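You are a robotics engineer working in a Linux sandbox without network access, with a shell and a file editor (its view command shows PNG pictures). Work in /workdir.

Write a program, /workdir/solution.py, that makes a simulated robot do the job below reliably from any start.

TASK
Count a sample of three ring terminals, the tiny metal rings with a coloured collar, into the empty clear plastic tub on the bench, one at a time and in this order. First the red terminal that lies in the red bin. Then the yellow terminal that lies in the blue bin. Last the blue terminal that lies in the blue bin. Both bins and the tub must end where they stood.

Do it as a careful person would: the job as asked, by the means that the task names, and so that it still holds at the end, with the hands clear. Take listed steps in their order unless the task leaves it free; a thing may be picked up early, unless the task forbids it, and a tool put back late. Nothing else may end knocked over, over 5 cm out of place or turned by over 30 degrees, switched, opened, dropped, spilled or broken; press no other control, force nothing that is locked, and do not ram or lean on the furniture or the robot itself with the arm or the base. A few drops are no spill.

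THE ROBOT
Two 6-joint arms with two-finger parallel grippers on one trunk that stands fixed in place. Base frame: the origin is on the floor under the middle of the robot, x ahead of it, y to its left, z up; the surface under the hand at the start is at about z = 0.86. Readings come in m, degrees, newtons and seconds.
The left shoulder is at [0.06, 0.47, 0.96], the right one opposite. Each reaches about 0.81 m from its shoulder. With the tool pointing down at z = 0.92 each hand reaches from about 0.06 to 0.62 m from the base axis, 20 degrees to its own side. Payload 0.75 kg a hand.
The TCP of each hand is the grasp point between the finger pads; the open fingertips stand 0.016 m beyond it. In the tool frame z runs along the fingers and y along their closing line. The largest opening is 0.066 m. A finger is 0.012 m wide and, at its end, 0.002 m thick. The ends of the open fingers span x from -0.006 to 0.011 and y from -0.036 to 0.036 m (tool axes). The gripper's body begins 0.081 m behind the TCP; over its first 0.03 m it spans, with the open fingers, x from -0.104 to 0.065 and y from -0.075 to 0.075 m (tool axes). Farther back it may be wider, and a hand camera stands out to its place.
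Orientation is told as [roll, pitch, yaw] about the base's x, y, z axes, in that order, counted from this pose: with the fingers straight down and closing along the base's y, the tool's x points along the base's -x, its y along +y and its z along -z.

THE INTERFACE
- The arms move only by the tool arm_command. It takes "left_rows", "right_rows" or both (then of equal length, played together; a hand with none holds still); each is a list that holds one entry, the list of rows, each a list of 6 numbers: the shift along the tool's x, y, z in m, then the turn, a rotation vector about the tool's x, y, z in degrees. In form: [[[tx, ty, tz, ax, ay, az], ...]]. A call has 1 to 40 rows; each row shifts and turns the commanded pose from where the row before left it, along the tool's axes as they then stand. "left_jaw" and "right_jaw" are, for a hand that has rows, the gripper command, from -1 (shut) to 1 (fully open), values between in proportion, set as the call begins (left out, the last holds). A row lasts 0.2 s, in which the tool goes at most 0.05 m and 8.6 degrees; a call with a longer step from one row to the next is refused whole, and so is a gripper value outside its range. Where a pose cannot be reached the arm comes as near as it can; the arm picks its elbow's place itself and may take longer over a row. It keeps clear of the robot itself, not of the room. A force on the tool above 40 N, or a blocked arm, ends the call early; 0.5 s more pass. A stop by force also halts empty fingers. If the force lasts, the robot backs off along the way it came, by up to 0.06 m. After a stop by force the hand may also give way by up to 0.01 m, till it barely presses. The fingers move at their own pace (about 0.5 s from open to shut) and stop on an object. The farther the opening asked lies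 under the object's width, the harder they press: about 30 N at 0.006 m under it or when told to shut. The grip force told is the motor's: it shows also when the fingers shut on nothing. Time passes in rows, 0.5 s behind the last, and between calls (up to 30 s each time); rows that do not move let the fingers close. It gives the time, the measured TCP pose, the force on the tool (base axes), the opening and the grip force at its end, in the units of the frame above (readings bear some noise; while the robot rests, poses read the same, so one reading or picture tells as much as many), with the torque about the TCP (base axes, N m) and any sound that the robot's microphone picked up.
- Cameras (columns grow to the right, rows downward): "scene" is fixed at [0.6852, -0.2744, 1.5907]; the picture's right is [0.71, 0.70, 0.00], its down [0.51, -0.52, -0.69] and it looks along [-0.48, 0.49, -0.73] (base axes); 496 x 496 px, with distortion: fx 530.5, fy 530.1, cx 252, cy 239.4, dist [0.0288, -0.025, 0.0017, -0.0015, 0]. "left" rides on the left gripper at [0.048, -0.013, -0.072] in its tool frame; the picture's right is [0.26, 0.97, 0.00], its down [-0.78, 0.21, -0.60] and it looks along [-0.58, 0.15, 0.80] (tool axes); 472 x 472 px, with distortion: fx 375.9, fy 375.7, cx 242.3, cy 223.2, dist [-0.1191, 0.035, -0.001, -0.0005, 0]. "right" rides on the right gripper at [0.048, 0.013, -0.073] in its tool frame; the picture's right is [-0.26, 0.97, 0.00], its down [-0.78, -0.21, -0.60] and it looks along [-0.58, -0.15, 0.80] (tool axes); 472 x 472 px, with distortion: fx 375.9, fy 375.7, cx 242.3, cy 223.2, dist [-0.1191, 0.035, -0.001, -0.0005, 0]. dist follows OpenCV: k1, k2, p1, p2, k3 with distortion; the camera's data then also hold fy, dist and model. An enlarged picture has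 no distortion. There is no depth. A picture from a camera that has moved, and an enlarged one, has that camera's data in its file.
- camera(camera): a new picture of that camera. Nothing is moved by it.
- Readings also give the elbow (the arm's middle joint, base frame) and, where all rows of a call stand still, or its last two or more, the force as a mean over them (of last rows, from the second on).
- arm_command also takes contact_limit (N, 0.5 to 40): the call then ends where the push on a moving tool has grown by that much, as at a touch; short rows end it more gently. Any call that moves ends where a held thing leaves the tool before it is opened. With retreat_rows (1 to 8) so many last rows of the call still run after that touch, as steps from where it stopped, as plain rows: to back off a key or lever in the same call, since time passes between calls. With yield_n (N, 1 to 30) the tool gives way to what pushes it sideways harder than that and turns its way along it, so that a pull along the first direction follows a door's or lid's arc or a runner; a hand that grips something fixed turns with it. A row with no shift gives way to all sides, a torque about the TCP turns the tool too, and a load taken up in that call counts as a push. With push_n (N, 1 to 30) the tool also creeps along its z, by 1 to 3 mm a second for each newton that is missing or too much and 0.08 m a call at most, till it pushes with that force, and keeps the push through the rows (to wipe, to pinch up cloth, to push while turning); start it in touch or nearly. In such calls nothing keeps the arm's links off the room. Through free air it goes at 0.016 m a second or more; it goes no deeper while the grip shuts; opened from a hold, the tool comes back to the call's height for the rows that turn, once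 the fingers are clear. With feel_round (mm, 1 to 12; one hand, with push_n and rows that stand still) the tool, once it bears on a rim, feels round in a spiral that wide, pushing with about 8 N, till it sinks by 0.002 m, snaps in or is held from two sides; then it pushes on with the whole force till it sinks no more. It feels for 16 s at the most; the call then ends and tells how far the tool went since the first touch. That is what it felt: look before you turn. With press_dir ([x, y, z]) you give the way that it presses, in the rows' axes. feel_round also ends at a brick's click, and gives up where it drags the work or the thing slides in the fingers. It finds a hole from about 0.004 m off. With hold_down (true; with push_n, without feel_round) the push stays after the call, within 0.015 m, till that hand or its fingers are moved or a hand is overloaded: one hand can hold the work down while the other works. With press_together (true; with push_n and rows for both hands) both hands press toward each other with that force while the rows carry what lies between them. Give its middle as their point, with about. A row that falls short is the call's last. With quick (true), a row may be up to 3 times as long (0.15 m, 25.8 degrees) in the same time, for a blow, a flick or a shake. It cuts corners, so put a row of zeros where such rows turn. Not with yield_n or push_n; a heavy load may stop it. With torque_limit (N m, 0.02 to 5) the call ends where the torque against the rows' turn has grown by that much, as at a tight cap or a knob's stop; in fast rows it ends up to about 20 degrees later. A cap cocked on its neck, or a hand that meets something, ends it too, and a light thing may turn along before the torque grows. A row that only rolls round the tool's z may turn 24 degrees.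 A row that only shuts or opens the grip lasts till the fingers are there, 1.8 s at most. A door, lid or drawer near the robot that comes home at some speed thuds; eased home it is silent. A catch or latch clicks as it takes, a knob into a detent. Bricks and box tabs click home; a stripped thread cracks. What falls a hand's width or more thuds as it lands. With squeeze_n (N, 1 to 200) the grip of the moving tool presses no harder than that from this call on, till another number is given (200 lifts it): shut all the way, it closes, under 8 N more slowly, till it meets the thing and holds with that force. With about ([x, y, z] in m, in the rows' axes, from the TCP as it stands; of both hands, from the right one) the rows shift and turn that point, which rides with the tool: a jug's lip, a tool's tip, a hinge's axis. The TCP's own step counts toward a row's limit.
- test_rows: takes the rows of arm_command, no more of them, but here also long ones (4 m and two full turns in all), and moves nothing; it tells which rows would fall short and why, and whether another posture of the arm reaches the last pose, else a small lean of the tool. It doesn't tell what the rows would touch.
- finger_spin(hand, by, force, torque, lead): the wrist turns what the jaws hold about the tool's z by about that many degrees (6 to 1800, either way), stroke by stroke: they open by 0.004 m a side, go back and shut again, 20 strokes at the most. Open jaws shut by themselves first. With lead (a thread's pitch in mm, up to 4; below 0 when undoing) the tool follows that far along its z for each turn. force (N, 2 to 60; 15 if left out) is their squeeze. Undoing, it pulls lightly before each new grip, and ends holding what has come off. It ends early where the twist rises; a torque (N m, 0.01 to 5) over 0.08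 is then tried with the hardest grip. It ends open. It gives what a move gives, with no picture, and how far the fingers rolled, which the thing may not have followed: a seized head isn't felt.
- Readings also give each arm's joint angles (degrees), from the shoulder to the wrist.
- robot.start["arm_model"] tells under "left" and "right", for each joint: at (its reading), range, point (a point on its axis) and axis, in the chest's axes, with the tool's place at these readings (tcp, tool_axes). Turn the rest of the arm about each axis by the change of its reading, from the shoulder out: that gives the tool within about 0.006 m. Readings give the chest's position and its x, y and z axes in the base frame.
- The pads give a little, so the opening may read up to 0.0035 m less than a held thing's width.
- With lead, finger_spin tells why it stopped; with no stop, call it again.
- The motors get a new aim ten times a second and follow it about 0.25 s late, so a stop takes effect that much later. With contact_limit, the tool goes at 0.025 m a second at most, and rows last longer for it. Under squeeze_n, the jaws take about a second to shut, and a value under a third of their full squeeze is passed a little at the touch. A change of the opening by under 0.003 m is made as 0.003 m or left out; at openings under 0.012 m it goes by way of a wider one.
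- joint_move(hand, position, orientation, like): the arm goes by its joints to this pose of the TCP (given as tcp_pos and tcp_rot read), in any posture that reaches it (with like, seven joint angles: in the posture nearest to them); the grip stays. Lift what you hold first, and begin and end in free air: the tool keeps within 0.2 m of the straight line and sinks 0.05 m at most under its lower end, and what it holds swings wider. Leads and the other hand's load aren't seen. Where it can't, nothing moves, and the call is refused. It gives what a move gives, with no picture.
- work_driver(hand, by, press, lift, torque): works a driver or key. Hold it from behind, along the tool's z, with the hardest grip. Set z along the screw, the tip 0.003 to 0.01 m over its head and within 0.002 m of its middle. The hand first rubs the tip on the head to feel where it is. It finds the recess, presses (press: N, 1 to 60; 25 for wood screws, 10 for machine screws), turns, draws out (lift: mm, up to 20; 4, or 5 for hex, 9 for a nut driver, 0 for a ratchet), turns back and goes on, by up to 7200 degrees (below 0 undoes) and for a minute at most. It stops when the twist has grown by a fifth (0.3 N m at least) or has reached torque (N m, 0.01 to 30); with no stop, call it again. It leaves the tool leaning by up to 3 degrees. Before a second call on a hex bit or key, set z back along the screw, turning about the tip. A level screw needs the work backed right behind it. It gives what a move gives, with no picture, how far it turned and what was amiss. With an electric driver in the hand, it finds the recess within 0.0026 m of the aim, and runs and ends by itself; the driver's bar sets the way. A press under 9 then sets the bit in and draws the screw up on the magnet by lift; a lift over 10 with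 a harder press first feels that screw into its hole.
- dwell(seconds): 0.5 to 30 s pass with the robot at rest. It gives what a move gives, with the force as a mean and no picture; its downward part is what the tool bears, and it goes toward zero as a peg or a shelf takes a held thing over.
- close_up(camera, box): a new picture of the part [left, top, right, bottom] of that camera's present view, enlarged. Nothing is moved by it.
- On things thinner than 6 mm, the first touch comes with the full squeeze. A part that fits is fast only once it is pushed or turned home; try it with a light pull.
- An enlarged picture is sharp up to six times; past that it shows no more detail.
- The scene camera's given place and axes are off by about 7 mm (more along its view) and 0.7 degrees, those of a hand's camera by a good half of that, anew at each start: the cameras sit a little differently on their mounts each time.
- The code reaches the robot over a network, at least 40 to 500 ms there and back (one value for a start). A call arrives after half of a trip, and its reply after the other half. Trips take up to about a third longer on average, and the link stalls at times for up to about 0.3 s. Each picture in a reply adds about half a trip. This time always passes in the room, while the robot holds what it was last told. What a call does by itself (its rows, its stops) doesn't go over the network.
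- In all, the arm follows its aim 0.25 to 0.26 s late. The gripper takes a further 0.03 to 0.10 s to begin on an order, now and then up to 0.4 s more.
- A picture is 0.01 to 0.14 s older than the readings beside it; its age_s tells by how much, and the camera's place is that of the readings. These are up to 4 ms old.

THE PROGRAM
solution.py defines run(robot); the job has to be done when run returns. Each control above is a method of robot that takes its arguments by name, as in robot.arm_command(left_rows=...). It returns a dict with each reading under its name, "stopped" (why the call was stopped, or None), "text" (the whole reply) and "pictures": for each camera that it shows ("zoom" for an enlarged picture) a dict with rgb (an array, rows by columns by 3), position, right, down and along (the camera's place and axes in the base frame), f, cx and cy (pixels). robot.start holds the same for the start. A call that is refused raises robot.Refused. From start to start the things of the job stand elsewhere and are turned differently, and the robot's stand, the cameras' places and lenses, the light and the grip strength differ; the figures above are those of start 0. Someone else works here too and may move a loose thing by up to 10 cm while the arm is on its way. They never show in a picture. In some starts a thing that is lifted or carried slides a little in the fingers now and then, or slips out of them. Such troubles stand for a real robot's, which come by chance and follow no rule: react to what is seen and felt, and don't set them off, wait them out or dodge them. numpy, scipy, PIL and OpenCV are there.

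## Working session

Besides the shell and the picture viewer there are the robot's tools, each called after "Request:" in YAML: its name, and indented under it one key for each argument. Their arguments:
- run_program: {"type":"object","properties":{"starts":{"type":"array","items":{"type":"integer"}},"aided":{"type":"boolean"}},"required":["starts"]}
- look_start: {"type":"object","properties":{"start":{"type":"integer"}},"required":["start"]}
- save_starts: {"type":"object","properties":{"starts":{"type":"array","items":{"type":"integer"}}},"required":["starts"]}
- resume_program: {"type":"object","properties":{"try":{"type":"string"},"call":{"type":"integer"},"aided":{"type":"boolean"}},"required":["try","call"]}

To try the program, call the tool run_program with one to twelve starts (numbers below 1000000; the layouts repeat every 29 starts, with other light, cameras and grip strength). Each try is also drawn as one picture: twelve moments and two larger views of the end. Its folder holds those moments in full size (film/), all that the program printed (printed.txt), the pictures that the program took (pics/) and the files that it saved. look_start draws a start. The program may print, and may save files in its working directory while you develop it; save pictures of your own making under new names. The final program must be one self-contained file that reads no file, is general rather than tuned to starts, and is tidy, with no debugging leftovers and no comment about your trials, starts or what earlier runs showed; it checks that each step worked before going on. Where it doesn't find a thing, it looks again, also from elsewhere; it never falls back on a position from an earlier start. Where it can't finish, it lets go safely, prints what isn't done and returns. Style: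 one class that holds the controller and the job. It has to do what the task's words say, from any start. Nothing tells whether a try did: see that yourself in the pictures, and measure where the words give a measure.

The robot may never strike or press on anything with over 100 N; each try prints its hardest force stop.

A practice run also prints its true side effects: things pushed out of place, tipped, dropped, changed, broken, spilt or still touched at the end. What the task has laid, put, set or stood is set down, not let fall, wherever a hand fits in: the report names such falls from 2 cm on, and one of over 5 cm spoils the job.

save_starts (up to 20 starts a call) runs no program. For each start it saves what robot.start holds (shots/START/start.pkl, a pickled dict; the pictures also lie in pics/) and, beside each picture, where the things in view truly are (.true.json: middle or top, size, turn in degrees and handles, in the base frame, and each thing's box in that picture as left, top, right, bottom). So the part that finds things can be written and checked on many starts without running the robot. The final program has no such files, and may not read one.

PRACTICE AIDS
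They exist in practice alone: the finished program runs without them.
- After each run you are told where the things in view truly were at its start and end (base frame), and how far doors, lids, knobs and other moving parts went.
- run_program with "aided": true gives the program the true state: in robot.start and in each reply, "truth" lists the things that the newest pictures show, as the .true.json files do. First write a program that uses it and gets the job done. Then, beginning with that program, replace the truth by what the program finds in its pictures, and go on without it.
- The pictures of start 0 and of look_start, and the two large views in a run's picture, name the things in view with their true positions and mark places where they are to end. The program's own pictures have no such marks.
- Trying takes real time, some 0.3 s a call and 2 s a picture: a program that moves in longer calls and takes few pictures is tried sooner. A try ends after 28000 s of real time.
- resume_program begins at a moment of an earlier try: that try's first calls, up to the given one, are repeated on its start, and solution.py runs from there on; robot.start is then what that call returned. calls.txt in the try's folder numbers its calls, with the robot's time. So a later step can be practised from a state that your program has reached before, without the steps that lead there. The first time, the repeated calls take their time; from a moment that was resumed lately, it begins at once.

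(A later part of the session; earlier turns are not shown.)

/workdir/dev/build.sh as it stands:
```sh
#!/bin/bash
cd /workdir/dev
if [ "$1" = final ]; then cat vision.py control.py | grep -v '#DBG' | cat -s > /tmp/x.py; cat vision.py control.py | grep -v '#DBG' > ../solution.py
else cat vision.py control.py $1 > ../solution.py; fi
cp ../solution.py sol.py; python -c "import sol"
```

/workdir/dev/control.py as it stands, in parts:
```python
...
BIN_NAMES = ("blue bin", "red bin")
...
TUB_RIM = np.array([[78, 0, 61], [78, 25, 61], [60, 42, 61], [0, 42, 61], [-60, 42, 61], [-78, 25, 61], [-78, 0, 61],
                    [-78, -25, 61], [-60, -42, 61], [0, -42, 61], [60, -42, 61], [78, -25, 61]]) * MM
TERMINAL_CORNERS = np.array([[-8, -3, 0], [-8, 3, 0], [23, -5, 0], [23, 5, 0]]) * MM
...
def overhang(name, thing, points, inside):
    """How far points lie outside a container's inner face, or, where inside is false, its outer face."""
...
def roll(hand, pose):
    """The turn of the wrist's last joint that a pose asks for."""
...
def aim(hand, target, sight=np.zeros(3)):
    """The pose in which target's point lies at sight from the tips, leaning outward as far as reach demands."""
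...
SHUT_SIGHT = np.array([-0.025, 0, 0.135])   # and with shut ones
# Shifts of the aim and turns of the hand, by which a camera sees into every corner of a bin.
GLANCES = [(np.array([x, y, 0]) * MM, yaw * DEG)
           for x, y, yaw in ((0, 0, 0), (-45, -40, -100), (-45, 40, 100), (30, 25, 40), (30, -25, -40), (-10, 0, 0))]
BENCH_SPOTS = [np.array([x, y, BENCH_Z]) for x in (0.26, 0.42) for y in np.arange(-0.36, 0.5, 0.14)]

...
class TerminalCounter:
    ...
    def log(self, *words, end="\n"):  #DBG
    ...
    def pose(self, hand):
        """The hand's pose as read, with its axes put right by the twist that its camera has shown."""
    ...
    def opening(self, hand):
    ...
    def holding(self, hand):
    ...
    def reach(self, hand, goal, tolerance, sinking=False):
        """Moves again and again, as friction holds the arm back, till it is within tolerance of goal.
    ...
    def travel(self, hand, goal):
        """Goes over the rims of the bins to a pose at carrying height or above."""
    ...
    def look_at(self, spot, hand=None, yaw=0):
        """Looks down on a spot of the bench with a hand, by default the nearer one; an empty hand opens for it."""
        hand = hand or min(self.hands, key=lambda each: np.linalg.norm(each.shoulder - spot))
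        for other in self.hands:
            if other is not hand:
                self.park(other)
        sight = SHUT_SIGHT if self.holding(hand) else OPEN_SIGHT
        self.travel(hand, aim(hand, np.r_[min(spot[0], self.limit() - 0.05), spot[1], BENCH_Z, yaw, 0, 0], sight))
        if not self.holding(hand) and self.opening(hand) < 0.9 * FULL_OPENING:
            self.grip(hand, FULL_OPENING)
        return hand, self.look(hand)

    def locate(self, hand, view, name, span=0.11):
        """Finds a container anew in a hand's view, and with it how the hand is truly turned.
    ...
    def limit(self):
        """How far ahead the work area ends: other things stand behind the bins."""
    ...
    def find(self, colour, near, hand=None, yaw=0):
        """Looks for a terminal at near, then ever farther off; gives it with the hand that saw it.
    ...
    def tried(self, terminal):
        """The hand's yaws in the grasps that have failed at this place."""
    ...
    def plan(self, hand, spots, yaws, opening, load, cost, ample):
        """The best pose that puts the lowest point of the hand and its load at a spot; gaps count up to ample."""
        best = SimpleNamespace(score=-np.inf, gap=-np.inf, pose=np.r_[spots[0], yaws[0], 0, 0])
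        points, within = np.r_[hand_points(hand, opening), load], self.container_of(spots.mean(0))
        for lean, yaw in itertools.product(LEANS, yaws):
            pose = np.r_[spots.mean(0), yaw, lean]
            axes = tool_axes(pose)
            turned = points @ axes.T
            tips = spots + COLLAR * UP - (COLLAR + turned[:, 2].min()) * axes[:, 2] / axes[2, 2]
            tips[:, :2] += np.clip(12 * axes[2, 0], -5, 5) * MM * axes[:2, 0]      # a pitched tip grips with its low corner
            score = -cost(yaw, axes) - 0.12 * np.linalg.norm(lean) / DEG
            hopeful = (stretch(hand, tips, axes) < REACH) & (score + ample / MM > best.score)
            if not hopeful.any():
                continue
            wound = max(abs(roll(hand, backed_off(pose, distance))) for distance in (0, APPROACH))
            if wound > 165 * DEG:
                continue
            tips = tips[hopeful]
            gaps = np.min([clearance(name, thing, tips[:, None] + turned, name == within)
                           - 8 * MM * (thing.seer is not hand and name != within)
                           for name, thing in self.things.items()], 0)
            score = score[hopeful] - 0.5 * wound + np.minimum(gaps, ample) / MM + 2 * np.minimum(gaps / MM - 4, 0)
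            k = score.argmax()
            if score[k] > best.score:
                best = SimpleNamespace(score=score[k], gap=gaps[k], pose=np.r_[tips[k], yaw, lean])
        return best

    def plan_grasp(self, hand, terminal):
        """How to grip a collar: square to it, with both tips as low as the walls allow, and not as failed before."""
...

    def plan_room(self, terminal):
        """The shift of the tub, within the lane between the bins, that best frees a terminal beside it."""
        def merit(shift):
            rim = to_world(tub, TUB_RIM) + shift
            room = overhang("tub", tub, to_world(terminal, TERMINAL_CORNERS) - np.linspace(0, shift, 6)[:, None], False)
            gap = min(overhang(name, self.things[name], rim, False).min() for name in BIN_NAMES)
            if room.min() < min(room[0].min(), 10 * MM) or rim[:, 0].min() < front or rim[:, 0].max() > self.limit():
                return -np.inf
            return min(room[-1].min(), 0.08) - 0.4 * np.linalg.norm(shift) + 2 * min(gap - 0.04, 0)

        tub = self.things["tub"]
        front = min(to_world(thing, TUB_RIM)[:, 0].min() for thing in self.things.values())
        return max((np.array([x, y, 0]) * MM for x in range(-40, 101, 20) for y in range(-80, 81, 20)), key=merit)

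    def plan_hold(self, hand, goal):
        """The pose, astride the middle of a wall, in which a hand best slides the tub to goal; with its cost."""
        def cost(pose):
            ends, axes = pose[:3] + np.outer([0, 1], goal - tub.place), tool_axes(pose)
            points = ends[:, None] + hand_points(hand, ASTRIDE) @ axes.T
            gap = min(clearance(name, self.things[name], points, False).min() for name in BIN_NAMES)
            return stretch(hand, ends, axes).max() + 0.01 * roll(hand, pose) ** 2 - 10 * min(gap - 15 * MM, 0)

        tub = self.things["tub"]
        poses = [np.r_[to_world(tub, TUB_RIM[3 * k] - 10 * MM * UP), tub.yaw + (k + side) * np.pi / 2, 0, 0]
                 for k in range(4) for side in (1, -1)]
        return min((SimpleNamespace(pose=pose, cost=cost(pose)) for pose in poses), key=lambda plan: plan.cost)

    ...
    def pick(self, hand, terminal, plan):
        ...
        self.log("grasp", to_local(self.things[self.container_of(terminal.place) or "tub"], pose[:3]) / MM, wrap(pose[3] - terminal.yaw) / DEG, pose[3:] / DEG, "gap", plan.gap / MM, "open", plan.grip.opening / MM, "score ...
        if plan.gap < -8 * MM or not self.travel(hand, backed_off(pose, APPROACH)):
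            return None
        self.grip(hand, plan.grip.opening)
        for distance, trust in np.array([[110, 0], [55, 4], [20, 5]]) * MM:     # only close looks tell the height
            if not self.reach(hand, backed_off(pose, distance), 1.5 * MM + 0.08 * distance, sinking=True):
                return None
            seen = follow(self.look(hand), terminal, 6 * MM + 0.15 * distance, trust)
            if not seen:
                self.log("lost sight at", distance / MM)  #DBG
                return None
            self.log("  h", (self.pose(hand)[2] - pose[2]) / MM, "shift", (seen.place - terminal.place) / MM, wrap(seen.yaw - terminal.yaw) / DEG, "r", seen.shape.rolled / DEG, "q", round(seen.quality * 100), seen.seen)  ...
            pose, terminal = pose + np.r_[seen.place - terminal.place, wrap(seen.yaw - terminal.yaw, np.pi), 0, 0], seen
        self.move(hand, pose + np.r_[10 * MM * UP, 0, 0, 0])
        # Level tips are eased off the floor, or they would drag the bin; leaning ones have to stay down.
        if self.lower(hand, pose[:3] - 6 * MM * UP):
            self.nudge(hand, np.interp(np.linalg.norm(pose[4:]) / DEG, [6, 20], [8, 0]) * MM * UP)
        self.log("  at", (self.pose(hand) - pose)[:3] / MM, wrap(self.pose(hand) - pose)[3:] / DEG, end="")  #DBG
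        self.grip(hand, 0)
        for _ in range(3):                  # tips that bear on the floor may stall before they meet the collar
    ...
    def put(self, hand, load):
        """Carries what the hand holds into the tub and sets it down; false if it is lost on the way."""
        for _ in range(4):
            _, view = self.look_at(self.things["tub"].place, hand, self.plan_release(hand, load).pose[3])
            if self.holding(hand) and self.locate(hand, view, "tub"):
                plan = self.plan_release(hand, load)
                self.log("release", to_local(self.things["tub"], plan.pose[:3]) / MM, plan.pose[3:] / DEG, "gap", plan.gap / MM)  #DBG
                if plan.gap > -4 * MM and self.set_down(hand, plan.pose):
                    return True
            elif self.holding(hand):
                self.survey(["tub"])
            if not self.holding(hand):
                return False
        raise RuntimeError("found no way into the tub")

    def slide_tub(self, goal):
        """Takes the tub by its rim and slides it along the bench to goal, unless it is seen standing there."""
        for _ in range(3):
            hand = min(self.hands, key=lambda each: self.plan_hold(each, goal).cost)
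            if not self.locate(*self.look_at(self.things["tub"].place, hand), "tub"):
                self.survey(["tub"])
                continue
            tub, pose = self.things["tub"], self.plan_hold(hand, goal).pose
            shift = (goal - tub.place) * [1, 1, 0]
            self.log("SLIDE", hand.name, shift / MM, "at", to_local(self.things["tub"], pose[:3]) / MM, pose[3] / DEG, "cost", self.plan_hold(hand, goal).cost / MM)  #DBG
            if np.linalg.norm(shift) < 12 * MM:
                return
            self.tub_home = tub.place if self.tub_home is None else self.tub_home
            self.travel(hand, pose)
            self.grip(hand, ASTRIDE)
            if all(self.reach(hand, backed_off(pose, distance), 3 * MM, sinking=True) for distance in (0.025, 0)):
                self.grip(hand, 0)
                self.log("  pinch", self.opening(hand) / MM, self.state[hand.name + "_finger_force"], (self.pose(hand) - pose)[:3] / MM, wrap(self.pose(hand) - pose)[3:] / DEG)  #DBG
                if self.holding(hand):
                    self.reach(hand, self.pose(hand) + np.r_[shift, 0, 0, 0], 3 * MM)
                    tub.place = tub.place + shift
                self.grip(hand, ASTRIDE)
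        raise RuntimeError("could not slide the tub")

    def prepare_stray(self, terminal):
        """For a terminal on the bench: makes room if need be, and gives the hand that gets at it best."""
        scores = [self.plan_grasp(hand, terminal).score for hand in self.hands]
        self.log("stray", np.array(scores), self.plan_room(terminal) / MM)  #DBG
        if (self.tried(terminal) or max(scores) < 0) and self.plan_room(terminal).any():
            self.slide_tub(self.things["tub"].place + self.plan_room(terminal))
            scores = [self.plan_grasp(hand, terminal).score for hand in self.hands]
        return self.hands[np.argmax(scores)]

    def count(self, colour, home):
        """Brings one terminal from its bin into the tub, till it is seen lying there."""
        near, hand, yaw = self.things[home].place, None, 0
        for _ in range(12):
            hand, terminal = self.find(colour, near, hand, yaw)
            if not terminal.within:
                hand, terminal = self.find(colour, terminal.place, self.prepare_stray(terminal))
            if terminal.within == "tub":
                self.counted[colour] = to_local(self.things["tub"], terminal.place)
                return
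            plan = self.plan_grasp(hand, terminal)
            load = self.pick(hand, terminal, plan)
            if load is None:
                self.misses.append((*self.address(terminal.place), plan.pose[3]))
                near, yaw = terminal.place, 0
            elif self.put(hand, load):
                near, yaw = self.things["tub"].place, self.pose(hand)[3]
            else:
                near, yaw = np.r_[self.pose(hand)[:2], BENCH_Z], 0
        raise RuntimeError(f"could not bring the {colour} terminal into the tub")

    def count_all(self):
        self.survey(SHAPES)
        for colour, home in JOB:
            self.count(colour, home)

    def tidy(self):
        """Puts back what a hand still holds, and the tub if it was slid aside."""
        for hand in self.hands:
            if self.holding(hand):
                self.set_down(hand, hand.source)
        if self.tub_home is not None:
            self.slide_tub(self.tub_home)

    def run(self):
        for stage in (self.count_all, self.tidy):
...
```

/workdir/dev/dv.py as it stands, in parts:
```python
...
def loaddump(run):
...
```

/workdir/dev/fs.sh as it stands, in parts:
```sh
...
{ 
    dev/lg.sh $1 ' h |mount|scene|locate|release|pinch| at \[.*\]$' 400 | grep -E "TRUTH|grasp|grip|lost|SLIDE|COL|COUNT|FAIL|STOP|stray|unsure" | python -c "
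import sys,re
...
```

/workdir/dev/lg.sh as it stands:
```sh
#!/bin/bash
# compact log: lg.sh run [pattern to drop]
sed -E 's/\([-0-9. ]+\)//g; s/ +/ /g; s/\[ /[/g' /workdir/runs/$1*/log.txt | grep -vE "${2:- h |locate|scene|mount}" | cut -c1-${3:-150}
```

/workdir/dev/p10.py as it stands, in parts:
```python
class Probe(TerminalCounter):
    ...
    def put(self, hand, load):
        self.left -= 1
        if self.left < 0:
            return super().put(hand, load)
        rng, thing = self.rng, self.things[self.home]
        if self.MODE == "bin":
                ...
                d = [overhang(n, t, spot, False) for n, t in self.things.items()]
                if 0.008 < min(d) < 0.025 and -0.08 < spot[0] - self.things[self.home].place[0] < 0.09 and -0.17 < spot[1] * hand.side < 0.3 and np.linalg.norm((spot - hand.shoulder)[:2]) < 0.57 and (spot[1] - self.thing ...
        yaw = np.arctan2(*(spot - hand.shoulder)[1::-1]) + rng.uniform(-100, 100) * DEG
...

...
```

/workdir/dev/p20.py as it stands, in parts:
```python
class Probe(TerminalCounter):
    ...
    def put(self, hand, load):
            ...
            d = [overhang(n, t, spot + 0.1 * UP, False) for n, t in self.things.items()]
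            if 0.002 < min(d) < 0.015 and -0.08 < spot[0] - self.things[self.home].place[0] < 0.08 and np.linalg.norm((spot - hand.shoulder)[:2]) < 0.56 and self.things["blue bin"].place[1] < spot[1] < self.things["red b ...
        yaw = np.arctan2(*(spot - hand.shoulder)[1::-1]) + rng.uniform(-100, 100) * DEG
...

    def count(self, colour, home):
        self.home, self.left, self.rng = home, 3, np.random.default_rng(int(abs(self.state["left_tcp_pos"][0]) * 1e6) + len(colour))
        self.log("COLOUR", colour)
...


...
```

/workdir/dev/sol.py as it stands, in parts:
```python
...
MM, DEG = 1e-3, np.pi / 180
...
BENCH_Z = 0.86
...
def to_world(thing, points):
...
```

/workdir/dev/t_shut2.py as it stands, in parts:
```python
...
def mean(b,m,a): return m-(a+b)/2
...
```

```bash
cd /workdir/dev
python - <<'E'
s=open('control.py').read()
def rep(a,b,n=1):
    global s
    assert s.count(a)==n,(s.count(a),a)
    s=s.replace(a,b)
rep('''        self.travel(hand, aim(hand, np.r_[min(spot[0], self.limit() - 0.05), spot[1], BENCH_Z, yaw, 0, 0], sight))
''','''        target = np.r_[min(spot[0], self.limit() - 0.05), spot[1], BENCH_Z, yaw, 0, 0]
        wound = roll(hand, aim(hand, target, sight))
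        target[3] += np.clip(wound, 10 * DEG - ROLL, ROLL - 10 * DEG) - wound
        self.travel(hand, aim(hand, target, sight))
''')
rep("if wound > 165 * DEG:","if wound > ROLL:")
rep('''BACKS = ''','''ROLL = 165 * DEG                            # the wrist's last joint turns so far either way
BACKS = ''')
rep('''# Shifts of the aim and turns of the hand, by which a camera sees into every corner of a bin.
GLANCES = [(np.array([x, y, 0]) * MM, yaw * DEG)
           for x, y, yaw in ((0, 0, 0), (-45, -40, -100), (-45, 40, 100), (30, 25, 40), (30, -25, -40), (-10, 0, 0))]
''','''# Shifts of the aim and turns of the hand, by which a camera sees into every corner of a bin and behind the tub.
GLANCES = [(np.array([x, y, 0]) * MM, yaw * DEG) for x, y, yaw in (
    (0, 0, 0), (-45, -40, -100), (-45, 40, 100), (30, 25, 40), (30, -25, -40), (60, 0, -100), (60, 0, 100), (-10, 0, 0))]
''')
rep('''            if not seen:
                self.log("lost sight at", distance / MM)  #DBG
                return None
''','''            if not seen and distance > 0.1 and np.linalg.norm(self.pose(hand)[4:] - pose[4:]) > 5 * DEG:
                self.log("not in view at", distance / MM)  #DBG
                continue                    # at the end of its reach the hand could not face the terminal yet
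            if not seen:
                self.log("lost sight at", distance / MM)  #DBG
                return None
''')
a=s.index("    def plan_room"); b=s.index("    def plan_hold")
s=s[:a]+'''    def plan_room(self, terminal):
        """The shift of the tub, between the bins and within both arms' reach, that best frees a terminal beside it."""
        def far(shift):
            return max(0.62, *(np.linalg.norm((tub.place + shift - hand.shoulder)[:2]) for hand in self.hands))

        def merit(shift):
            rim = to_world(tub, TUB_RIM) + shift
            room = overhang("tub", tub, to_world(terminal, TERMINAL_CORNERS) - np.linspace(0, shift, 6)[:, None], False)
            gap = min(overhang(name, self.things[name], rim, False).min() for name in BIN_NAMES)
            swept = room.min() < min(room[0].min() - 3 * MM, 10 * MM)
            if shift.any() and (swept or rim[:, 0].mean() < self.limit() - 0.19 or rim[:, 0].max() > self.limit()):
                return -np.inf
            return min(room[-1].min(), 0.08) - 0.4 * np.linalg.norm(shift) + 2 * min(gap - 0.04, 0) - 2 * far(shift)

        tub = self.things["tub"]
        return max((np.array([x, y, 0]) * MM for x in range(-80, 81, 10) for y in range(-80, 81, 10)), key=merit)

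'''+s[b:]
rep('''            self.tub_home = tub.place if self.tub_home is None else self.tub_home
''','')
rep('''                if self.holding(hand):
                    self.reach(hand, self.pose(hand) + np.r_[shift, 0, 0, 0], 3 * MM)
''','''                if self.opening(hand) > 3 * MM:
                    self.tub_home = tub.place if self.tub_home is None else self.tub_home
                    self.reach(hand, self.pose(hand) + np.r_[shift, 0, 0, 0], 3 * MM)
''')
a=s.index("    def prepare_stray"); b=s.index("    def count(self")
s=s[:a]+'''    def prepare_stray(self, hand, terminal):
        """For a terminal on the bench: slides the tub aside if need be; gives the hand that then gets at it best."""
        if np.linalg.norm(self.things["tub"].place - terminal.place) < 0.2:
            self.locate(*self.look_at(self.things["tub"].place, hand), "tub")
        scores, shift = [self.plan_grasp(each, terminal).score for each in self.hands], self.plan_room(terminal)
        self.log("stray", np.array(scores), shift / MM)  #DBG
        if (self.tried(terminal) or max(scores) < 0) and np.linalg.norm(shift) > 15 * MM:
            self.slide_tub(self.things["tub"].place + shift)
            scores = [self.plan_grasp(each, terminal).score for each in self.hands]
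        return self.hands[np.argmax(scores)]

'''+s[b:]
rep('''                hand, terminal = self.find(colour, terminal.place, self.prepare_stray(terminal))
''','''                yaw = self.pose(hand)[3]
                hand, terminal = self.find(colour, terminal.place, self.prepare_stray(hand, terminal), yaw)
''')
rep('''            self.count(colour, home)

''','''            self.count(colour, home)
            self.tidy()

''')
rep('''            self.slide_tub(self.tub_home)
''','''            self.slide_tub(self.tub_home)
            self.tub_home = None
''')
open('control.py','w').write(s)
s=open('p20.py').read()
s=s.replace("0.002 < min(d) < 0.015","0.008 < min(d) < 0.02").replace("self.home, self.left, self.rng = home, 3,","self.home, self.left, self.rng = home, 2,")
open('p20.py','w').write(s)
E
sed -i 's/lost|SLIDE/lost|not in view|SLIDE/' fs.sh; ./build.sh p20.py
```

```text
(no output)
```

Request:
run_program:
  starts: [38,47,2,15,6]
  aided: true

```text
start 38: the program ran to its end; ended at 680 s after 430 calls; force stops 6, the hardest at 43 N; side effects: none; picture: runs/042_start38/film.png
truly, at the start (base frame, m): ring terminal middle [0.32, 0.27, 0.867], turned -90.0 degrees; weighing tub middle [0.281, 0.014, 0.89], turned 97.0 degrees; ring terminal middle [0.32, -0.19, 0.867], turned -90.0 degrees; ring terminal middle [0.32, -0.15, 0.867], turned -90.0 degrees; blue COUNT bin middle [0.32, -0.17, 0.905], turned -90.0 degrees; red REJECTS bin middle [0.32, 0.27, 0.905], turned -90.0 degrees; sleeved busbar middle [0.485, -0.185, 0.869], turned -92.0 degrees; sleeved busbar middle [0.537, -0.185, 0.869], turned -92.0 degrees; sponge middle [0.51, -0.36, 0.876]; sleeved busbar middle [0.589, -0.185, 0.869], turned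 -87.0 degrees; press lever middle [0.568, 0.344, 1.14], turned to -0.0 degrees (shut 0.0, open 70.0); test splice middle [0.477, 0.35, 0.868], turned -89.0 degrees; oven temperature dial middle [0.675, -0.035, 0.96], turned to 0.0 degrees (shut 0.0, open 240.0); oven switch middle [0.679, -0.062, 0.902], turned to -25.0 degrees (shut -25.0, open 25.0)
truly, at the end (base frame, m): ring terminal middle [0.25, 0.04, 0.867], turned -73.0 degrees; weighing tub middle [0.252, 0.037, 0.89], turned 105.0 degrees; ring terminal middle [0.241, 0.052, 0.867], turned 108.0 degrees; ring terminal middle [0.32, -0.154, 0.867], turned -90.0 degrees; test splice middle [0.477, 0.5, 0.868], turned -94.0 degrees; red REJECTS bin middle [0.32, 0.27, 0.905], turned -90.0 degrees; press ram middle [0.565, 0.38, 1.015], slid to -0.0 (shut 0.0, open 0.038); digital scale tare button middle [0.514, -0.605, 0.879], slid to -0.0 (shut 0.0, open 0.002); test splice middle [0.477, 0.35, 0.868], turned -89.0 degrees; sponge middle [0.51, -0.36, 0.876]; blue COUNT bin middle [0.319, -0.175, 0.905], turned -90.0 degrees; rubber stamp middle [0.52, -0.72, 0.899], turned -85.0 degrees; digital scale middle [0.6, -0.55, 0.869], turned -90.0 degrees
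truly, parts that move: press lever turns from 0 (shut) to 70 (open) degrees: -0 at the start, -0 to -0 on the way, -0 at the end; oven temperature dial turns from 0 (shut) to 240 (open) degrees: 0 at the start, 0 to 0 on the way, 0 at the end; oven switch turns from -25 (shut) to 25 (open) degrees: -25 at the start, -25 to -25 on the way, -25 at the end; press ram slides from 0 (shut) to 38 (open) mm: -0 at the start, -0 to -0 on the way, -0 at the end; counter reset button slides from 0 (shut) to 3 (open) mm: -0 at the start, -0 to -0 on the way, -0 at the end; oven tray slides from 0 (shut) to 165 (open) mm: 0 at the start, 0 to 0 on the way, 0 at the end; digital scale tare button slides from 0 (shut) to 2 (open) mm: -0 at the start, -0 to -0 on the way, -0 at the end; printer switch turns from -25 (shut) to 25 (open) degrees: -25 at the start, -25 to -25 on the way, -25 at the end
Not done: could not slide the tub.
Not done: could not slide the tub.
The red terminal is in the tub.
The yellow terminal is in the tub.
The blue terminal is not in the tub.

start 47: the program ran to its end; ended at 1619 s after 751 calls; force stops 1, the hardest at 40 N; side effects: terminal on the floor; picture: runs/042_start47/film.png
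truly, at the start (base frame, m): ring terminal middle [0.421, 0.27, 0.867], turned -90.0 degrees; weighing tub middle [0.36, 0.028, 0.89], turned -107.0 degrees; ring terminal middle [0.42, -0.19, 0.867], turned -90.0 degrees; ring terminal middle [0.42, -0.15, 0.867], turned -90.0 degrees; blue COUNT bin middle [0.42, -0.17, 0.905], turned -90.0 degrees; red REJECTS bin middle [0.42, 0.27, 0.905], turned -90.0 degrees; sleeved busbar middle [0.585, -0.185, 0.869], turned -92.0 degrees; sleeved busbar middle [0.637, -0.185, 0.869], turned -92.0 degrees; sponge middle [0.61, -0.36, 0.876]; sleeved busbar middle [0.689, -0.185, 0.869], turned -87.0 degrees
truly, at the end (base frame, m): ring terminal middle [0.358, 0.036, 0.867], turned 80.0 degrees; weighing tub middle [0.365, 0.035, 0.89], turned -99.0 degrees; ring terminal middle [0.365, 0.015, 0.867], turned -102.0 degrees; red REJECTS bin middle [0.419, 0.27, 0.905], turned -90.0 degrees; test splice middle [0.577, 0.5, 0.868], turned -94.0 degrees; digital scale tare button middle [0.614, -0.605, 0.879], slid to -0.0 (shut 0.0, open 0.002); blue COUNT bin middle [0.423, -0.172, 0.905], turned -90.0 degrees; press ram middle [0.665, 0.38, 1.015], slid to -0.0 (shut 0.0, open 0.038); sponge middle [0.61, -0.36, 0.876]
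truly, parts that move: press ram slides from 0 (shut) to 38 (open) mm: -0 at the start, -0 to -0 on the way, -0 at the end; press lever turns from 0 (shut) to 70 (open) degrees: -0 at the start, -0 to -0 on the way, -0 at the end; digital scale tare button slides from 0 (shut) to 2 (open) mm: -0 at the start, -0 to -0 on the way, -0 at the end; counter reset button slides from 0 (shut) to 3 (open) mm: -0 at the start, -0 to -0 on the way, -0 at the end; oven tray slides from 0 (shut) to 165 (open) mm: 0 at the start, 0 to 0 on the way, 0 at the end; oven temperature dial turns from 0 (shut) to 240 (open) degrees: 0 at the start, 0 to 0 on the way, 0 at the end; oven switch turns from -25 (shut) to 25 (open) degrees: -25 at the start, -25 to -25 on the way, -25 at the end; printer switch turns from -25 (shut) to 25 (open) degrees: -25 at the start, -25 to -25 on the way, -25 at the end
The red terminal is in the tub.
The yellow terminal is not in the tub.
The blue terminal is in the tub.

start 2: the program ran to its end; ended at 964 s after 537 calls; force stops 0; side effects: none; picture: runs/042_start2/film.png
truly, at the start (base frame, m): ring terminal middle [0.37, 0.27, 0.867], turned -90.0 degrees; weighing tub middle [0.331, 0.0, 0.89], turned -90.0 degrees; ring terminal middle [0.37, -0.19, 0.867], turned -90.0 degrees; ring terminal middle [0.37, -0.15, 0.867], turned -90.0 degrees; blue COUNT bin middle [0.37, -0.17, 0.905], turned -90.0 degrees; red REJECTS bin middle [0.37, 0.27, 0.905], turned -90.0 degrees; sleeved busbar middle [0.535, -0.185, 0.869], turned -92.0 degrees; sleeved busbar middle [0.587, -0.185, 0.869], turned -92.0 degrees; press lever middle [0.618, 0.344, 1.14], turned to -0.0 degrees (shut 0.0, open 70.0); test splice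 middle [0.527, 0.35, 0.868], turned -89.0 degrees; press ram middle [0.615, 0.38, 1.015], slid to -0.0 (shut 0.0, open 0.038); sleeved busbar middle [0.639, -0.185, 0.869], turned -87.0 degrees; sponge middle [0.56, -0.36, 0.876]
truly, at the end (base frame, m): ring terminal middle [0.323, 0.008, 0.867], turned 79.0 degrees; weighing tub middle [0.316, 0.007, 0.89], turned -103.0 degrees; ring terminal middle [0.317, 0.013, 0.869], turned -11.0 degrees; ring terminal middle [0.301, -0.01, 0.867], turned -100.0 degrees; red REJECTS bin middle [0.369, 0.27, 0.905], turned -90.0 degrees; test splice middle [0.527, 0.5, 0.868], turned -94.0 degrees; digital scale tare button middle [0.564, -0.605, 0.879], slid to -0.0 (shut 0.0, open 0.002); test splice middle [0.527, 0.35, 0.868], turned -89.0 degrees; sponge middle [0.56, -0.36, 0.876]; blue COUNT bin middle [0.369, -0.172, 0.905], turned -90.0 degrees; rubber stamp middle [0.57, -0.72, 0.899], turned -85.0 degrees
truly, parts that move: press lever turns from 0 (shut) to 70 (open) degrees: -0 at the start, -0 to -0 on the way, -0 at the end; press ram slides from 0 (shut) to 38 (open) mm: -0 at the start, -0 to -0 on the way, -0 at the end; counter reset button slides from 0 (shut) to 3 (open) mm: -0 at the start, -0 to -0 on the way, -0 at the end; oven tray slides from 0 (shut) to 165 (open) mm: 0 at the start, 0 to 0 on the way, 0 at the end; oven temperature dial turns from 0 (shut) to 240 (open) degrees: 0 at the start, 0 to 0 on the way, 0 at the end; oven switch turns from -25 (shut) to 25 (open) degrees: -25 at the start, -25 to -25 on the way, -25 at the end; digital scale tare button slides from 0 (shut) to 2 (open) mm: -0 at the start, -0 to -0 on the way, -0 at the end; printer switch turns from -25 (shut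) to 25 (open) degrees: -25 at the start, -25 to -25 on the way, -25 at the end
The red terminal is in the tub.
The yellow terminal is in the tub.
The blue terminal is in the tub.

start 15: the program ran to its end; ended at 1933 s after 860 calls; force stops 4, the hardest at 53 N; side effects: none; picture: runs/042_start15/film.png
truly, at the start (base frame, m): ring terminal middle [0.32, 0.32, 0.867], turned -90.0 degrees; weighing tub middle [0.28, 0.148, 0.89], turned -168.0 degrees; ring terminal middle [0.32, -0.14, 0.867], turned -90.0 degrees; ring terminal middle [0.32, -0.1, 0.867], turned -90.0 degrees; blue COUNT bin middle [0.32, -0.12, 0.905], turned -90.0 degrees; red REJECTS bin middle [0.32, 0.32, 0.905], turned -90.0 degrees; sleeved busbar middle [0.485, -0.135, 0.869], turned -92.0 degrees; press lever middle [0.568, 0.394, 1.14], turned to -0.0 degrees (shut 0.0, open 70.0); sleeved busbar middle [0.537, -0.135, 0.869], turned -92.0 degrees; test splice middle [0.477, 0.4, 0.868], turned -89.0 degrees; sleeved busbar middle [0.589, -0.135, 0.869], turned -87.0 degrees; sponge middle [0.51, -0.31, 0.876]; oven temperature dial middle [0.675, 0.015, 0.96], turned to 0.0 degrees (shut 0.0, open 240.0)
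truly, at the end (base frame, m): ring terminal middle [0.268, 0.147, 0.867], turned 104.0 degrees; weighing tub middle [0.275, 0.147, 0.89], turned -170.0 degrees; ring terminal middle [0.293, 0.081, 0.863], turned 101.0 degrees; ring terminal middle [0.252, 0.134, 0.868], turned 104.0 degrees; red REJECTS bin middle [0.314, 0.321, 0.905], turned -91.0 degrees; test splice middle [0.477, 0.55, 0.868], turned -94.0 degrees; digital scale tare button middle [0.514, -0.555, 0.879], slid to -0.0 (shut 0.0, open 0.002); test splice middle [0.477, 0.4, 0.868], turned -89.0 degrees; rubber stamp middle [0.52, -0.67, 0.899], turned -85.0 degrees; sponge middle [0.51, -0.31, 0.876]; digital scale middle [0.6, -0.5, 0.869], turned -90.0 degrees
truly, parts that move: press lever turns from 0 (shut) to 70 (open) degrees: -0 at the start, -0 to -0 on the way, -0 at the end; oven temperature dial turns from 0 (shut) to 240 (open) degrees: 0 at the start, 0 to 0 on the way, 0 at the end; digital scale tare button slides from 0 (shut) to 2 (open) mm: -0 at the start, -0 to -0 on the way, -0 at the end; press ram slides from 0 (shut) to 38 (open) mm: -0 at the start, -0 to -0 on the way, -0 at the end; counter reset button slides from 0 (shut) to 3 (open) mm: -0 at the start, -0 to -0 on the way, -0 at the end; oven tray slides from 0 (shut) to 165 (open) mm: 0 at the start, 0 to 0 on the way, 0 at the end; oven switch turns from -25 (shut) to 25 (open) degrees: -25 at the start, -25 to -25 on the way, -25 at the end; printer switch turns from -25 (shut) to 25 (open) degrees: -25 at the start, -25 to -25 on the way, -25 at the end
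The red terminal is in the tub.
The yellow terminal is not in the tub.
The blue terminal is in the tub.

start 6: the program ran to its end; ended at 789 s after 484 calls; force stops 4, the hardest at 40 N; side effects: none; picture: runs/042_start6/film.png
truly, at the start (base frame, m): ring terminal middle [0.421, 0.22, 0.867], turned -90.0 degrees; weighing tub middle [0.397, 0.039, 0.89], turned 18.0 degrees; ring terminal middle [0.42, -0.24, 0.867], turned -90.0 degrees; ring terminal middle [0.42, -0.2, 0.867], turned -90.0 degrees; blue COUNT bin middle [0.42, -0.22, 0.905], turned -90.0 degrees; red REJECTS bin middle [0.42, 0.22, 0.905], turned -90.0 degrees; sleeved busbar middle [0.585, -0.235, 0.869], turned -92.0 degrees; sleeved busbar middle [0.637, -0.235, 0.869], turned -92.0 degrees
truly, at the end (base frame, m): ring terminal middle [0.384, 0.044, 0.867], turned 28.0 degrees; weighing tub middle [0.388, 0.039, 0.89], turned 21.0 degrees; ring terminal middle [0.371, 0.037, 0.867], turned -160.0 degrees; ring terminal middle [0.357, 0.021, 0.867], turned -162.0 degrees; red REJECTS bin middle [0.42, 0.22, 0.905], turned -90.0 degrees; blue COUNT bin middle [0.418, -0.222, 0.905], turned -90.0 degrees; test splice middle [0.577, 0.45, 0.868], turned -94.0 degrees; sponge middle [0.61, -0.41, 0.876]; digital scale tare button middle [0.614, -0.655, 0.879], slid to -0.0 (shut 0.0, open 0.002)
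truly, parts that move: press ram slides from 0 (shut) to 38 (open) mm: -0 at the start, -0 to -0 on the way, -0 at the end; press lever turns from 0 (shut) to 70 (open) degrees: -0 at the start, -0 to -0 on the way, -0 at the end; counter reset button slides from 0 (shut) to 3 (open) mm: -0 at the start, -0 to -0 on the way, -0 at the end; oven tray slides from 0 (shut) to 165 (open) mm: 0 at the start, 0 to 0 on the way, 0 at the end; oven temperature dial turns from 0 (shut) to 240 (open) degrees: 0 at the start, 0 to 0 on the way, 0 at the end; oven switch turns from -25 (shut) to 25 (open) degrees: -25 at the start, -25 to -25 on the way, -25 at the end; digital scale tare button slides from 0 (shut) to 2 (open) mm: -0 at the start, -0 to -0 on the way, -0 at the end; printer switch turns from -25 (shut) to 25 (open) degrees: -25 at the start, -25 to -25 on the way, -25 at the end
The red terminal is in the tub.
The yellow terminal is in the tub.
The blue terminal is in the tub.
```

```bash
cd /workdir; for r in 38 47 15 6; do echo "== $r"; dev/lg.sh 042_start$r/ 'xxxx' 400 >/dev/null 2>&1; sed -E 's/\([-0-9. ]+\)//g; s/ +/ /g; s/\[ /[/g' runs/042_start$r/log.txt | grep -vE " h |mount|scene|locate|scan|TRUTH|DROP" | grep -B2 "STOP.*force" | cut -c1-105; done
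```

```text
== 38
426 not in view at 110.0
437 at [-0.2 -0.6 1.7] [0.5 -0.4 0.2]439 grip 5.9
443 STOP [-12.2 -20. -2.4] [323.9 -86.9 887.9] t: 443.4 left_tcp_pos: [0.2528, 0.5102, 1.0839] left_tcp_r
444 STOP [-7.1 -12.4 -0.1] [323.5 -87.2 888.3] t: 444.2 left_tcp_pos: [0.2528, 0.5102, 1.0839] left_tcp_r
445 STOP [-16.6 -24.8 -3.6] [323.3 -86.8 888.7] t: 445.0 left_tcp_pos: [0.2528, 0.5102, 1.0839] left_tcp_
446 STOP [-16.5 -24.6 -2.7] [323.3 -86.4 891.1] t: 445.9 left_tcp_pos: [0.2528, 0.5102, 1.0839] left_tcp_
--
574 COUNTED yellow [17.5 -3.8 4. ]
578 SLIDE left [33.3 -27.1 -0. ] at [78. -0. 51.] 7.4 cost 489.3
589 STOP [-0.9 2.2 1.9] [244.5 111.7 919.7] stopped in row 1 (left hand): the force on the tool passed it
595 SLIDE left [33. -26. -0.] at [78. -0. 51.] 7.4 cost 489.4
606 STOP [-1.4 1.8 1.7] [243.9 110.5 919.9] stopped in row 1 (left hand): the force on the tool passed it
611 SLIDE left [32. -24. -0.] at [78. -0. 51.] 7.4 cost 489.3
623 STOP [-0.3 0.9 2.2] [246.3 108.6 920. ] stopped in row 1 (left hand): the force on the tool passed it
628 SLIDE left [31.2 -21.3 -0. ] at [78. -0. 51.] 7.4 cost 489.4
640 STOP [-1.4 2.9 0.3] [245.8 105.8 920. ] stopped in row 1 (left hand): the force on the tool passed it
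646 SLIDE left [30.9 -21. 0. ] at [78. -0. 51.] 7.4 cost 489.3
657 STOP [-1.5 2.4 -0.5] [247. 105.7 920.2] stopped in row 1 (left hand): the force on the tool passed it
663 SLIDE left [30.1 -19. -0. ] at [78. -0. 51.] 7.4 cost 489.3
674 STOP [-1.8 3.9 -0.1] [248. 104.2 920.2] stopped in row 1 (left hand): the force on the tool passed it
== 47
743 grasp [-143.5 -102.3 3.4] 95.0 [264.2 -30. 0. ] gap 8.0 open 27.0 score -3.9
764 at [2.4 -2.2 5.7] [0.3 -0.7 -1. ]766 grip 0.0
772 STOP [13.7 -17.9 3.5] [411.4 -90.8 865.8] stopped in row 1 (left hand): the force on the tool passed 
== 15
825 SLIDE left [-4.4 1. -0. ] at [0. 42. 51.] 11.8 cost 399.9
835 grasp [35.3 -58.4 5.7] -160.0 [222.9 31.2 -18. ] gap 2.8 open 13.0 score -17.8
861 STOP [0.2 4.5 0.4] [288.7 69.5 894.7] stopped in row 1 (left hand): the force on the tool passed its 
876 stray [-20.1 -42.7] [0. 0. 0.]
885 grasp [31.4 -60.7 6.2] 0.0 [23.2 26. -15. ] gap 3.8 open 13.0 score -18.2
911 STOP [-4.1 13.5 -3. ] [284.3 73.3 893.5] stopped in row 1 (left hand): the force on the tool passed i
--
931 stray [-22.6 -47.3] [0. 0. 0.]
940 grasp [33.4 -58.8 5.4] -160.0 [223.5 31.2 -18. ] gap 2.8 open 13.0 score -21.2
966 STOP [2.7 -12.7 2.7] [282.5 69.3 891.8] stopped in row 1 (left hand): the force on the tool passed it
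980 stray [-25.2 -47.6] [0. 0. 0.]
988 grasp [31.5 -60.7 5.7] 0.0 [22.8 26. -15. ] gap 4.0 open 13.0 score -22.7
1016 STOP [-2. 5.5 -0.6] [286.9 76.3 888.6] stopped in row 1 (left hand): the force on the tool passed it
1027 at [0.1 -14.2 19. ] [0.3 -4.5 -2.1]1029 grip 0.0
1031 STOP [-0.6 5.2 -1.2] [289.2 70. 884.8] t: 1030.9 left_tcp_pos: [0.2878, 0.0653, 0.9004] left_tcp_rot
== 6
374 grasp [89. -185.6 2.7] 20.0 [52.4 0. 0. ] gap 7.5 open 18.0 score 2.1
398 at [-0.5 -0.2 6.7] [-0.2 -0.1 -0. ]400 grip 0.0
405 STOP [-29.9 -21.2 -6.3] [517.9 -112.3 901.8] stopped in row 3 (right hand): the force on the tool pas
--
638 grasp [-29.5 -175.8 5.6] -85.0 [259.3 -33. 0. ] gap 3.3 open 27.0 score -14.7
672 at [1.5 -1. 0.9] [0.5 -0.4 -0. ]674 grip 15.8
682 STOP [-22.4 -29.1 -5.1] [414.9 -108.4 894.3] stopped in row 3 (right hand): the force on the tool pas
684 STOP [-21.3 -28.3 -3.9] [407.4 -94.7 887.2] stopped in row 5 (right hand): the force on the tool pass
687 STOP [-19.8 -26.5 -5.5] [408. -85.7 901.8] stopped in row 3 (right hand): the force on the tool passe
```

```bash
cd /workdir; sed -n '/^3[5-9][0-9] grasp/,/^410/p' runs/042_start6/log.txt | head -9 | cut -c1-330;  sed -n '/^638 grasp/,/^690/p' runs/042_start6/log.txt | head -9| cut -c1-330; echo; sed -n '/^743 grasp/,/^780/p' runs/042_start47/log.txt | head -7| cut -c1-330; echo; sed -n '/^4[01][0-9] grasp/,/^450/p' runs/042_start38/log.txt | head -7| cut -c1-330; grep -E "^(578|589) " runs/042_start38/log.txt | cut -c1-200; cd dev; python - <<'E'
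from dv import *
L=loaddump('042_start38')
d=min(L,key=lambda d:abs(d.t-578)); print(d.t,{k:(v.place/MM,v.yaw/DEG) for k,v in d.things.items()})
E
python dv.py 042_start38:578,595 042_start15:855,858
```

```text
374 grasp [  89.  -185.6    2.7] 20.0 [52.4  0.   0. ] gap 7.5 open 18.0 score 2.1
388   h 113.7 shift [4.8 1.3 0. ] -0.5 r 0.0 q 53 48
390   h 52.2 shift [ 1.   0.8 -0.2] 0.0 r 0.0 q 57 48
392   h 21.2 shift [0.2 0.6 0.1] -0.4 r 0.0 q 60 48
(1.0 0.5 13.9 0.8 3)(1.0 0.7 9.9 0.0 8)(1.1 0.9 9.3 1.4 10)(1.8 1.2 8.4 2.5 14)398   at [-0.5 -0.2  6.7] [-0.2 -0.1 -0. ]400   grip 0.0
405 STOP [-29.9 -21.2  -6.3] [ 517.9 -112.3  901.8] stopped in row 3 (right hand): the force on the tool passed its limit at 40 N (the reading 
407 not located blue bin []
407 scan r [ 508.3 -118.5] yellow [ 516. -117.  860.] 32 r0 q50 o161
407 stray [-inf  0.6] [0. 0. 0.]
638 grasp [ -29.5 -175.8    5.6] -85.0 [259.3 -33.    0. ] gap 3.3 open 27.0 score -14.7
659   h 97.3 shift [2.1 5.8 0. ] 0.9 r 0.0 q 47 48
661   h 41.7 shift [ 0.8 -1.6 -2.6] -0.4 r 0.0 q 55 48
664   h 18.4 shift [ 0.5 -1.2 -1.3] -0.2 r 0.0 q 61 48
(-0.9 -0.7 13.9 1.3 0)(-0.4 -1.2 13.4 2.8 2)(0.7 -1.2 11.6 3.0 1)(0.7 -1.7 7.5 0.9 1)(1.3 -1.0 7.0 2.4 3)(1.5 -1.0 6.9 4.3 9)(1.6 -1.0 6.9 6.3 12)672   at [ 1.5 -1.   0.9] [ 0.5 -0.4 -0. ]674   grip 15.8
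674 DROP [374.6 -22.5 858.6]
682 STOP [-22.4 -29.1  -5.1] [ 414.9 -108.4  894.3] stopped in row 3 (right hand): the force on the tool passed its limit at 40 N (the reading 
684 STOP [-21.3 -28.3  -3.9] [407.4 -94.7 887.2] stopped in row 5 (right hand): the force on the tool passed its limit at 40 N (the reading 
687 STOP [-19.8 -26.5  -5.5] [408.  -85.7 901.8] stopped in row 3 (right hand): the force on the tool passed its limit at 40 N (the reading 

743 grasp [-143.5 -102.3    3.4] 95.0 [264.2 -30.    0. ] gap 8.0 open 27.0 score -3.9
754   h 100.7 shift [0.  2.2 0. ] -16.4 r 0.0 q 41 48
756   h 41.2 shift [ 1.  -3.7 -4. ] 4.7 r 0.0 q 38 48
758   h 16.7 shift [ 0.9 -2.6 -1.8] 0.8 r 0.0 q 37 48
(1.6 -1.0 15.5 0.5 4)(2.0 -1.7 14.7 1.7 5)(2.3 -2.1 14.6 3.6 6)(2.2 -2.0 12.1 3.1 6)(2.3 -2.2 11.7 4.7 10)764   at [ 2.4 -2.2  5.7] [ 0.3 -0.7 -1. ]766   grip 0.0
772 STOP [ 13.7 -17.9   3.5] [411.4 -90.8 865.8] stopped in row 1 (left hand): the force on the tool passed its limit at 40 N (the readings 
783 locate blue bin l [ 434.3 -176.6  860.2] moved [14.2 -5.2 -0.4] drift -1.4 twist [-3.5  2.   3.6] s 14 35

407 grasp [-140.4  -45.8    4.3] -160.0 [ 54.7 -28.6  16.5] gap -3.5 open 13.0 score -31.6
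426 not in view at 110.0
428   h 47.1 shift [3.4 1.6 1.5] -178.2 r 0.0 q 69 48
430   h 15.6 shift [0.8 0.7 0.3] 0.6 r 0.0 q 61 45
(-1.2 -1.7 12.3 0.3 -1)(-0.3 -0.7 9.7 0.0 -2)(-0.3 -0.6 8.0 0.3 0)(-0.3 -0.6 7.8 2.1 2)(-0.2 -0.6 7.8 4.1 8)(-0.2 -0.6 7.7 6.0 11)437   at [-0.2 -0.6  1.7] [ 0.5 -0.4  0.2]439   grip 5.9
439 DROP [297.5 -50.  858.8]
443 STOP [-12.2 -20.   -2.4] [323.9 -86.9 887.9]  t: 443.4 left_tcp_pos: [0.2528, 0.5102, 1.0839] left_tcp_rot: [1.3, -2.4, 5.2] left_force: [-1.7, -0.5, -0.1] left_torque: [0.04, 0.02, 0.01] left_gri
578 locate tub l [253.6  36.4 858.3] moved [0.3 0.3 0.5] drift -0.1 twist [-1.5  3.  -5.3] s 36 81
578 SLIDE left [ 33.3 -27.1  -0. ] at [78. -0. 51.] 7.4 cost 489.3
589 STOP [-0.9  2.2  1.9] [244.5 111.7 919.7] stopped in row 1 (left hand): the force on the tool passed its limit at 40 N (the readings 
578.5 {'blue bin': (array([ 322.2, -181.4,  859.3]), np.float64(0.00043880070443913467)), 'red bin': (array([323.5, 275.3, 861.2]), np.float64(-0.16983392568877714)), 'tub': (array([253.2,  36.1, 857.8]), np.float64(97.44277552020313))}
```

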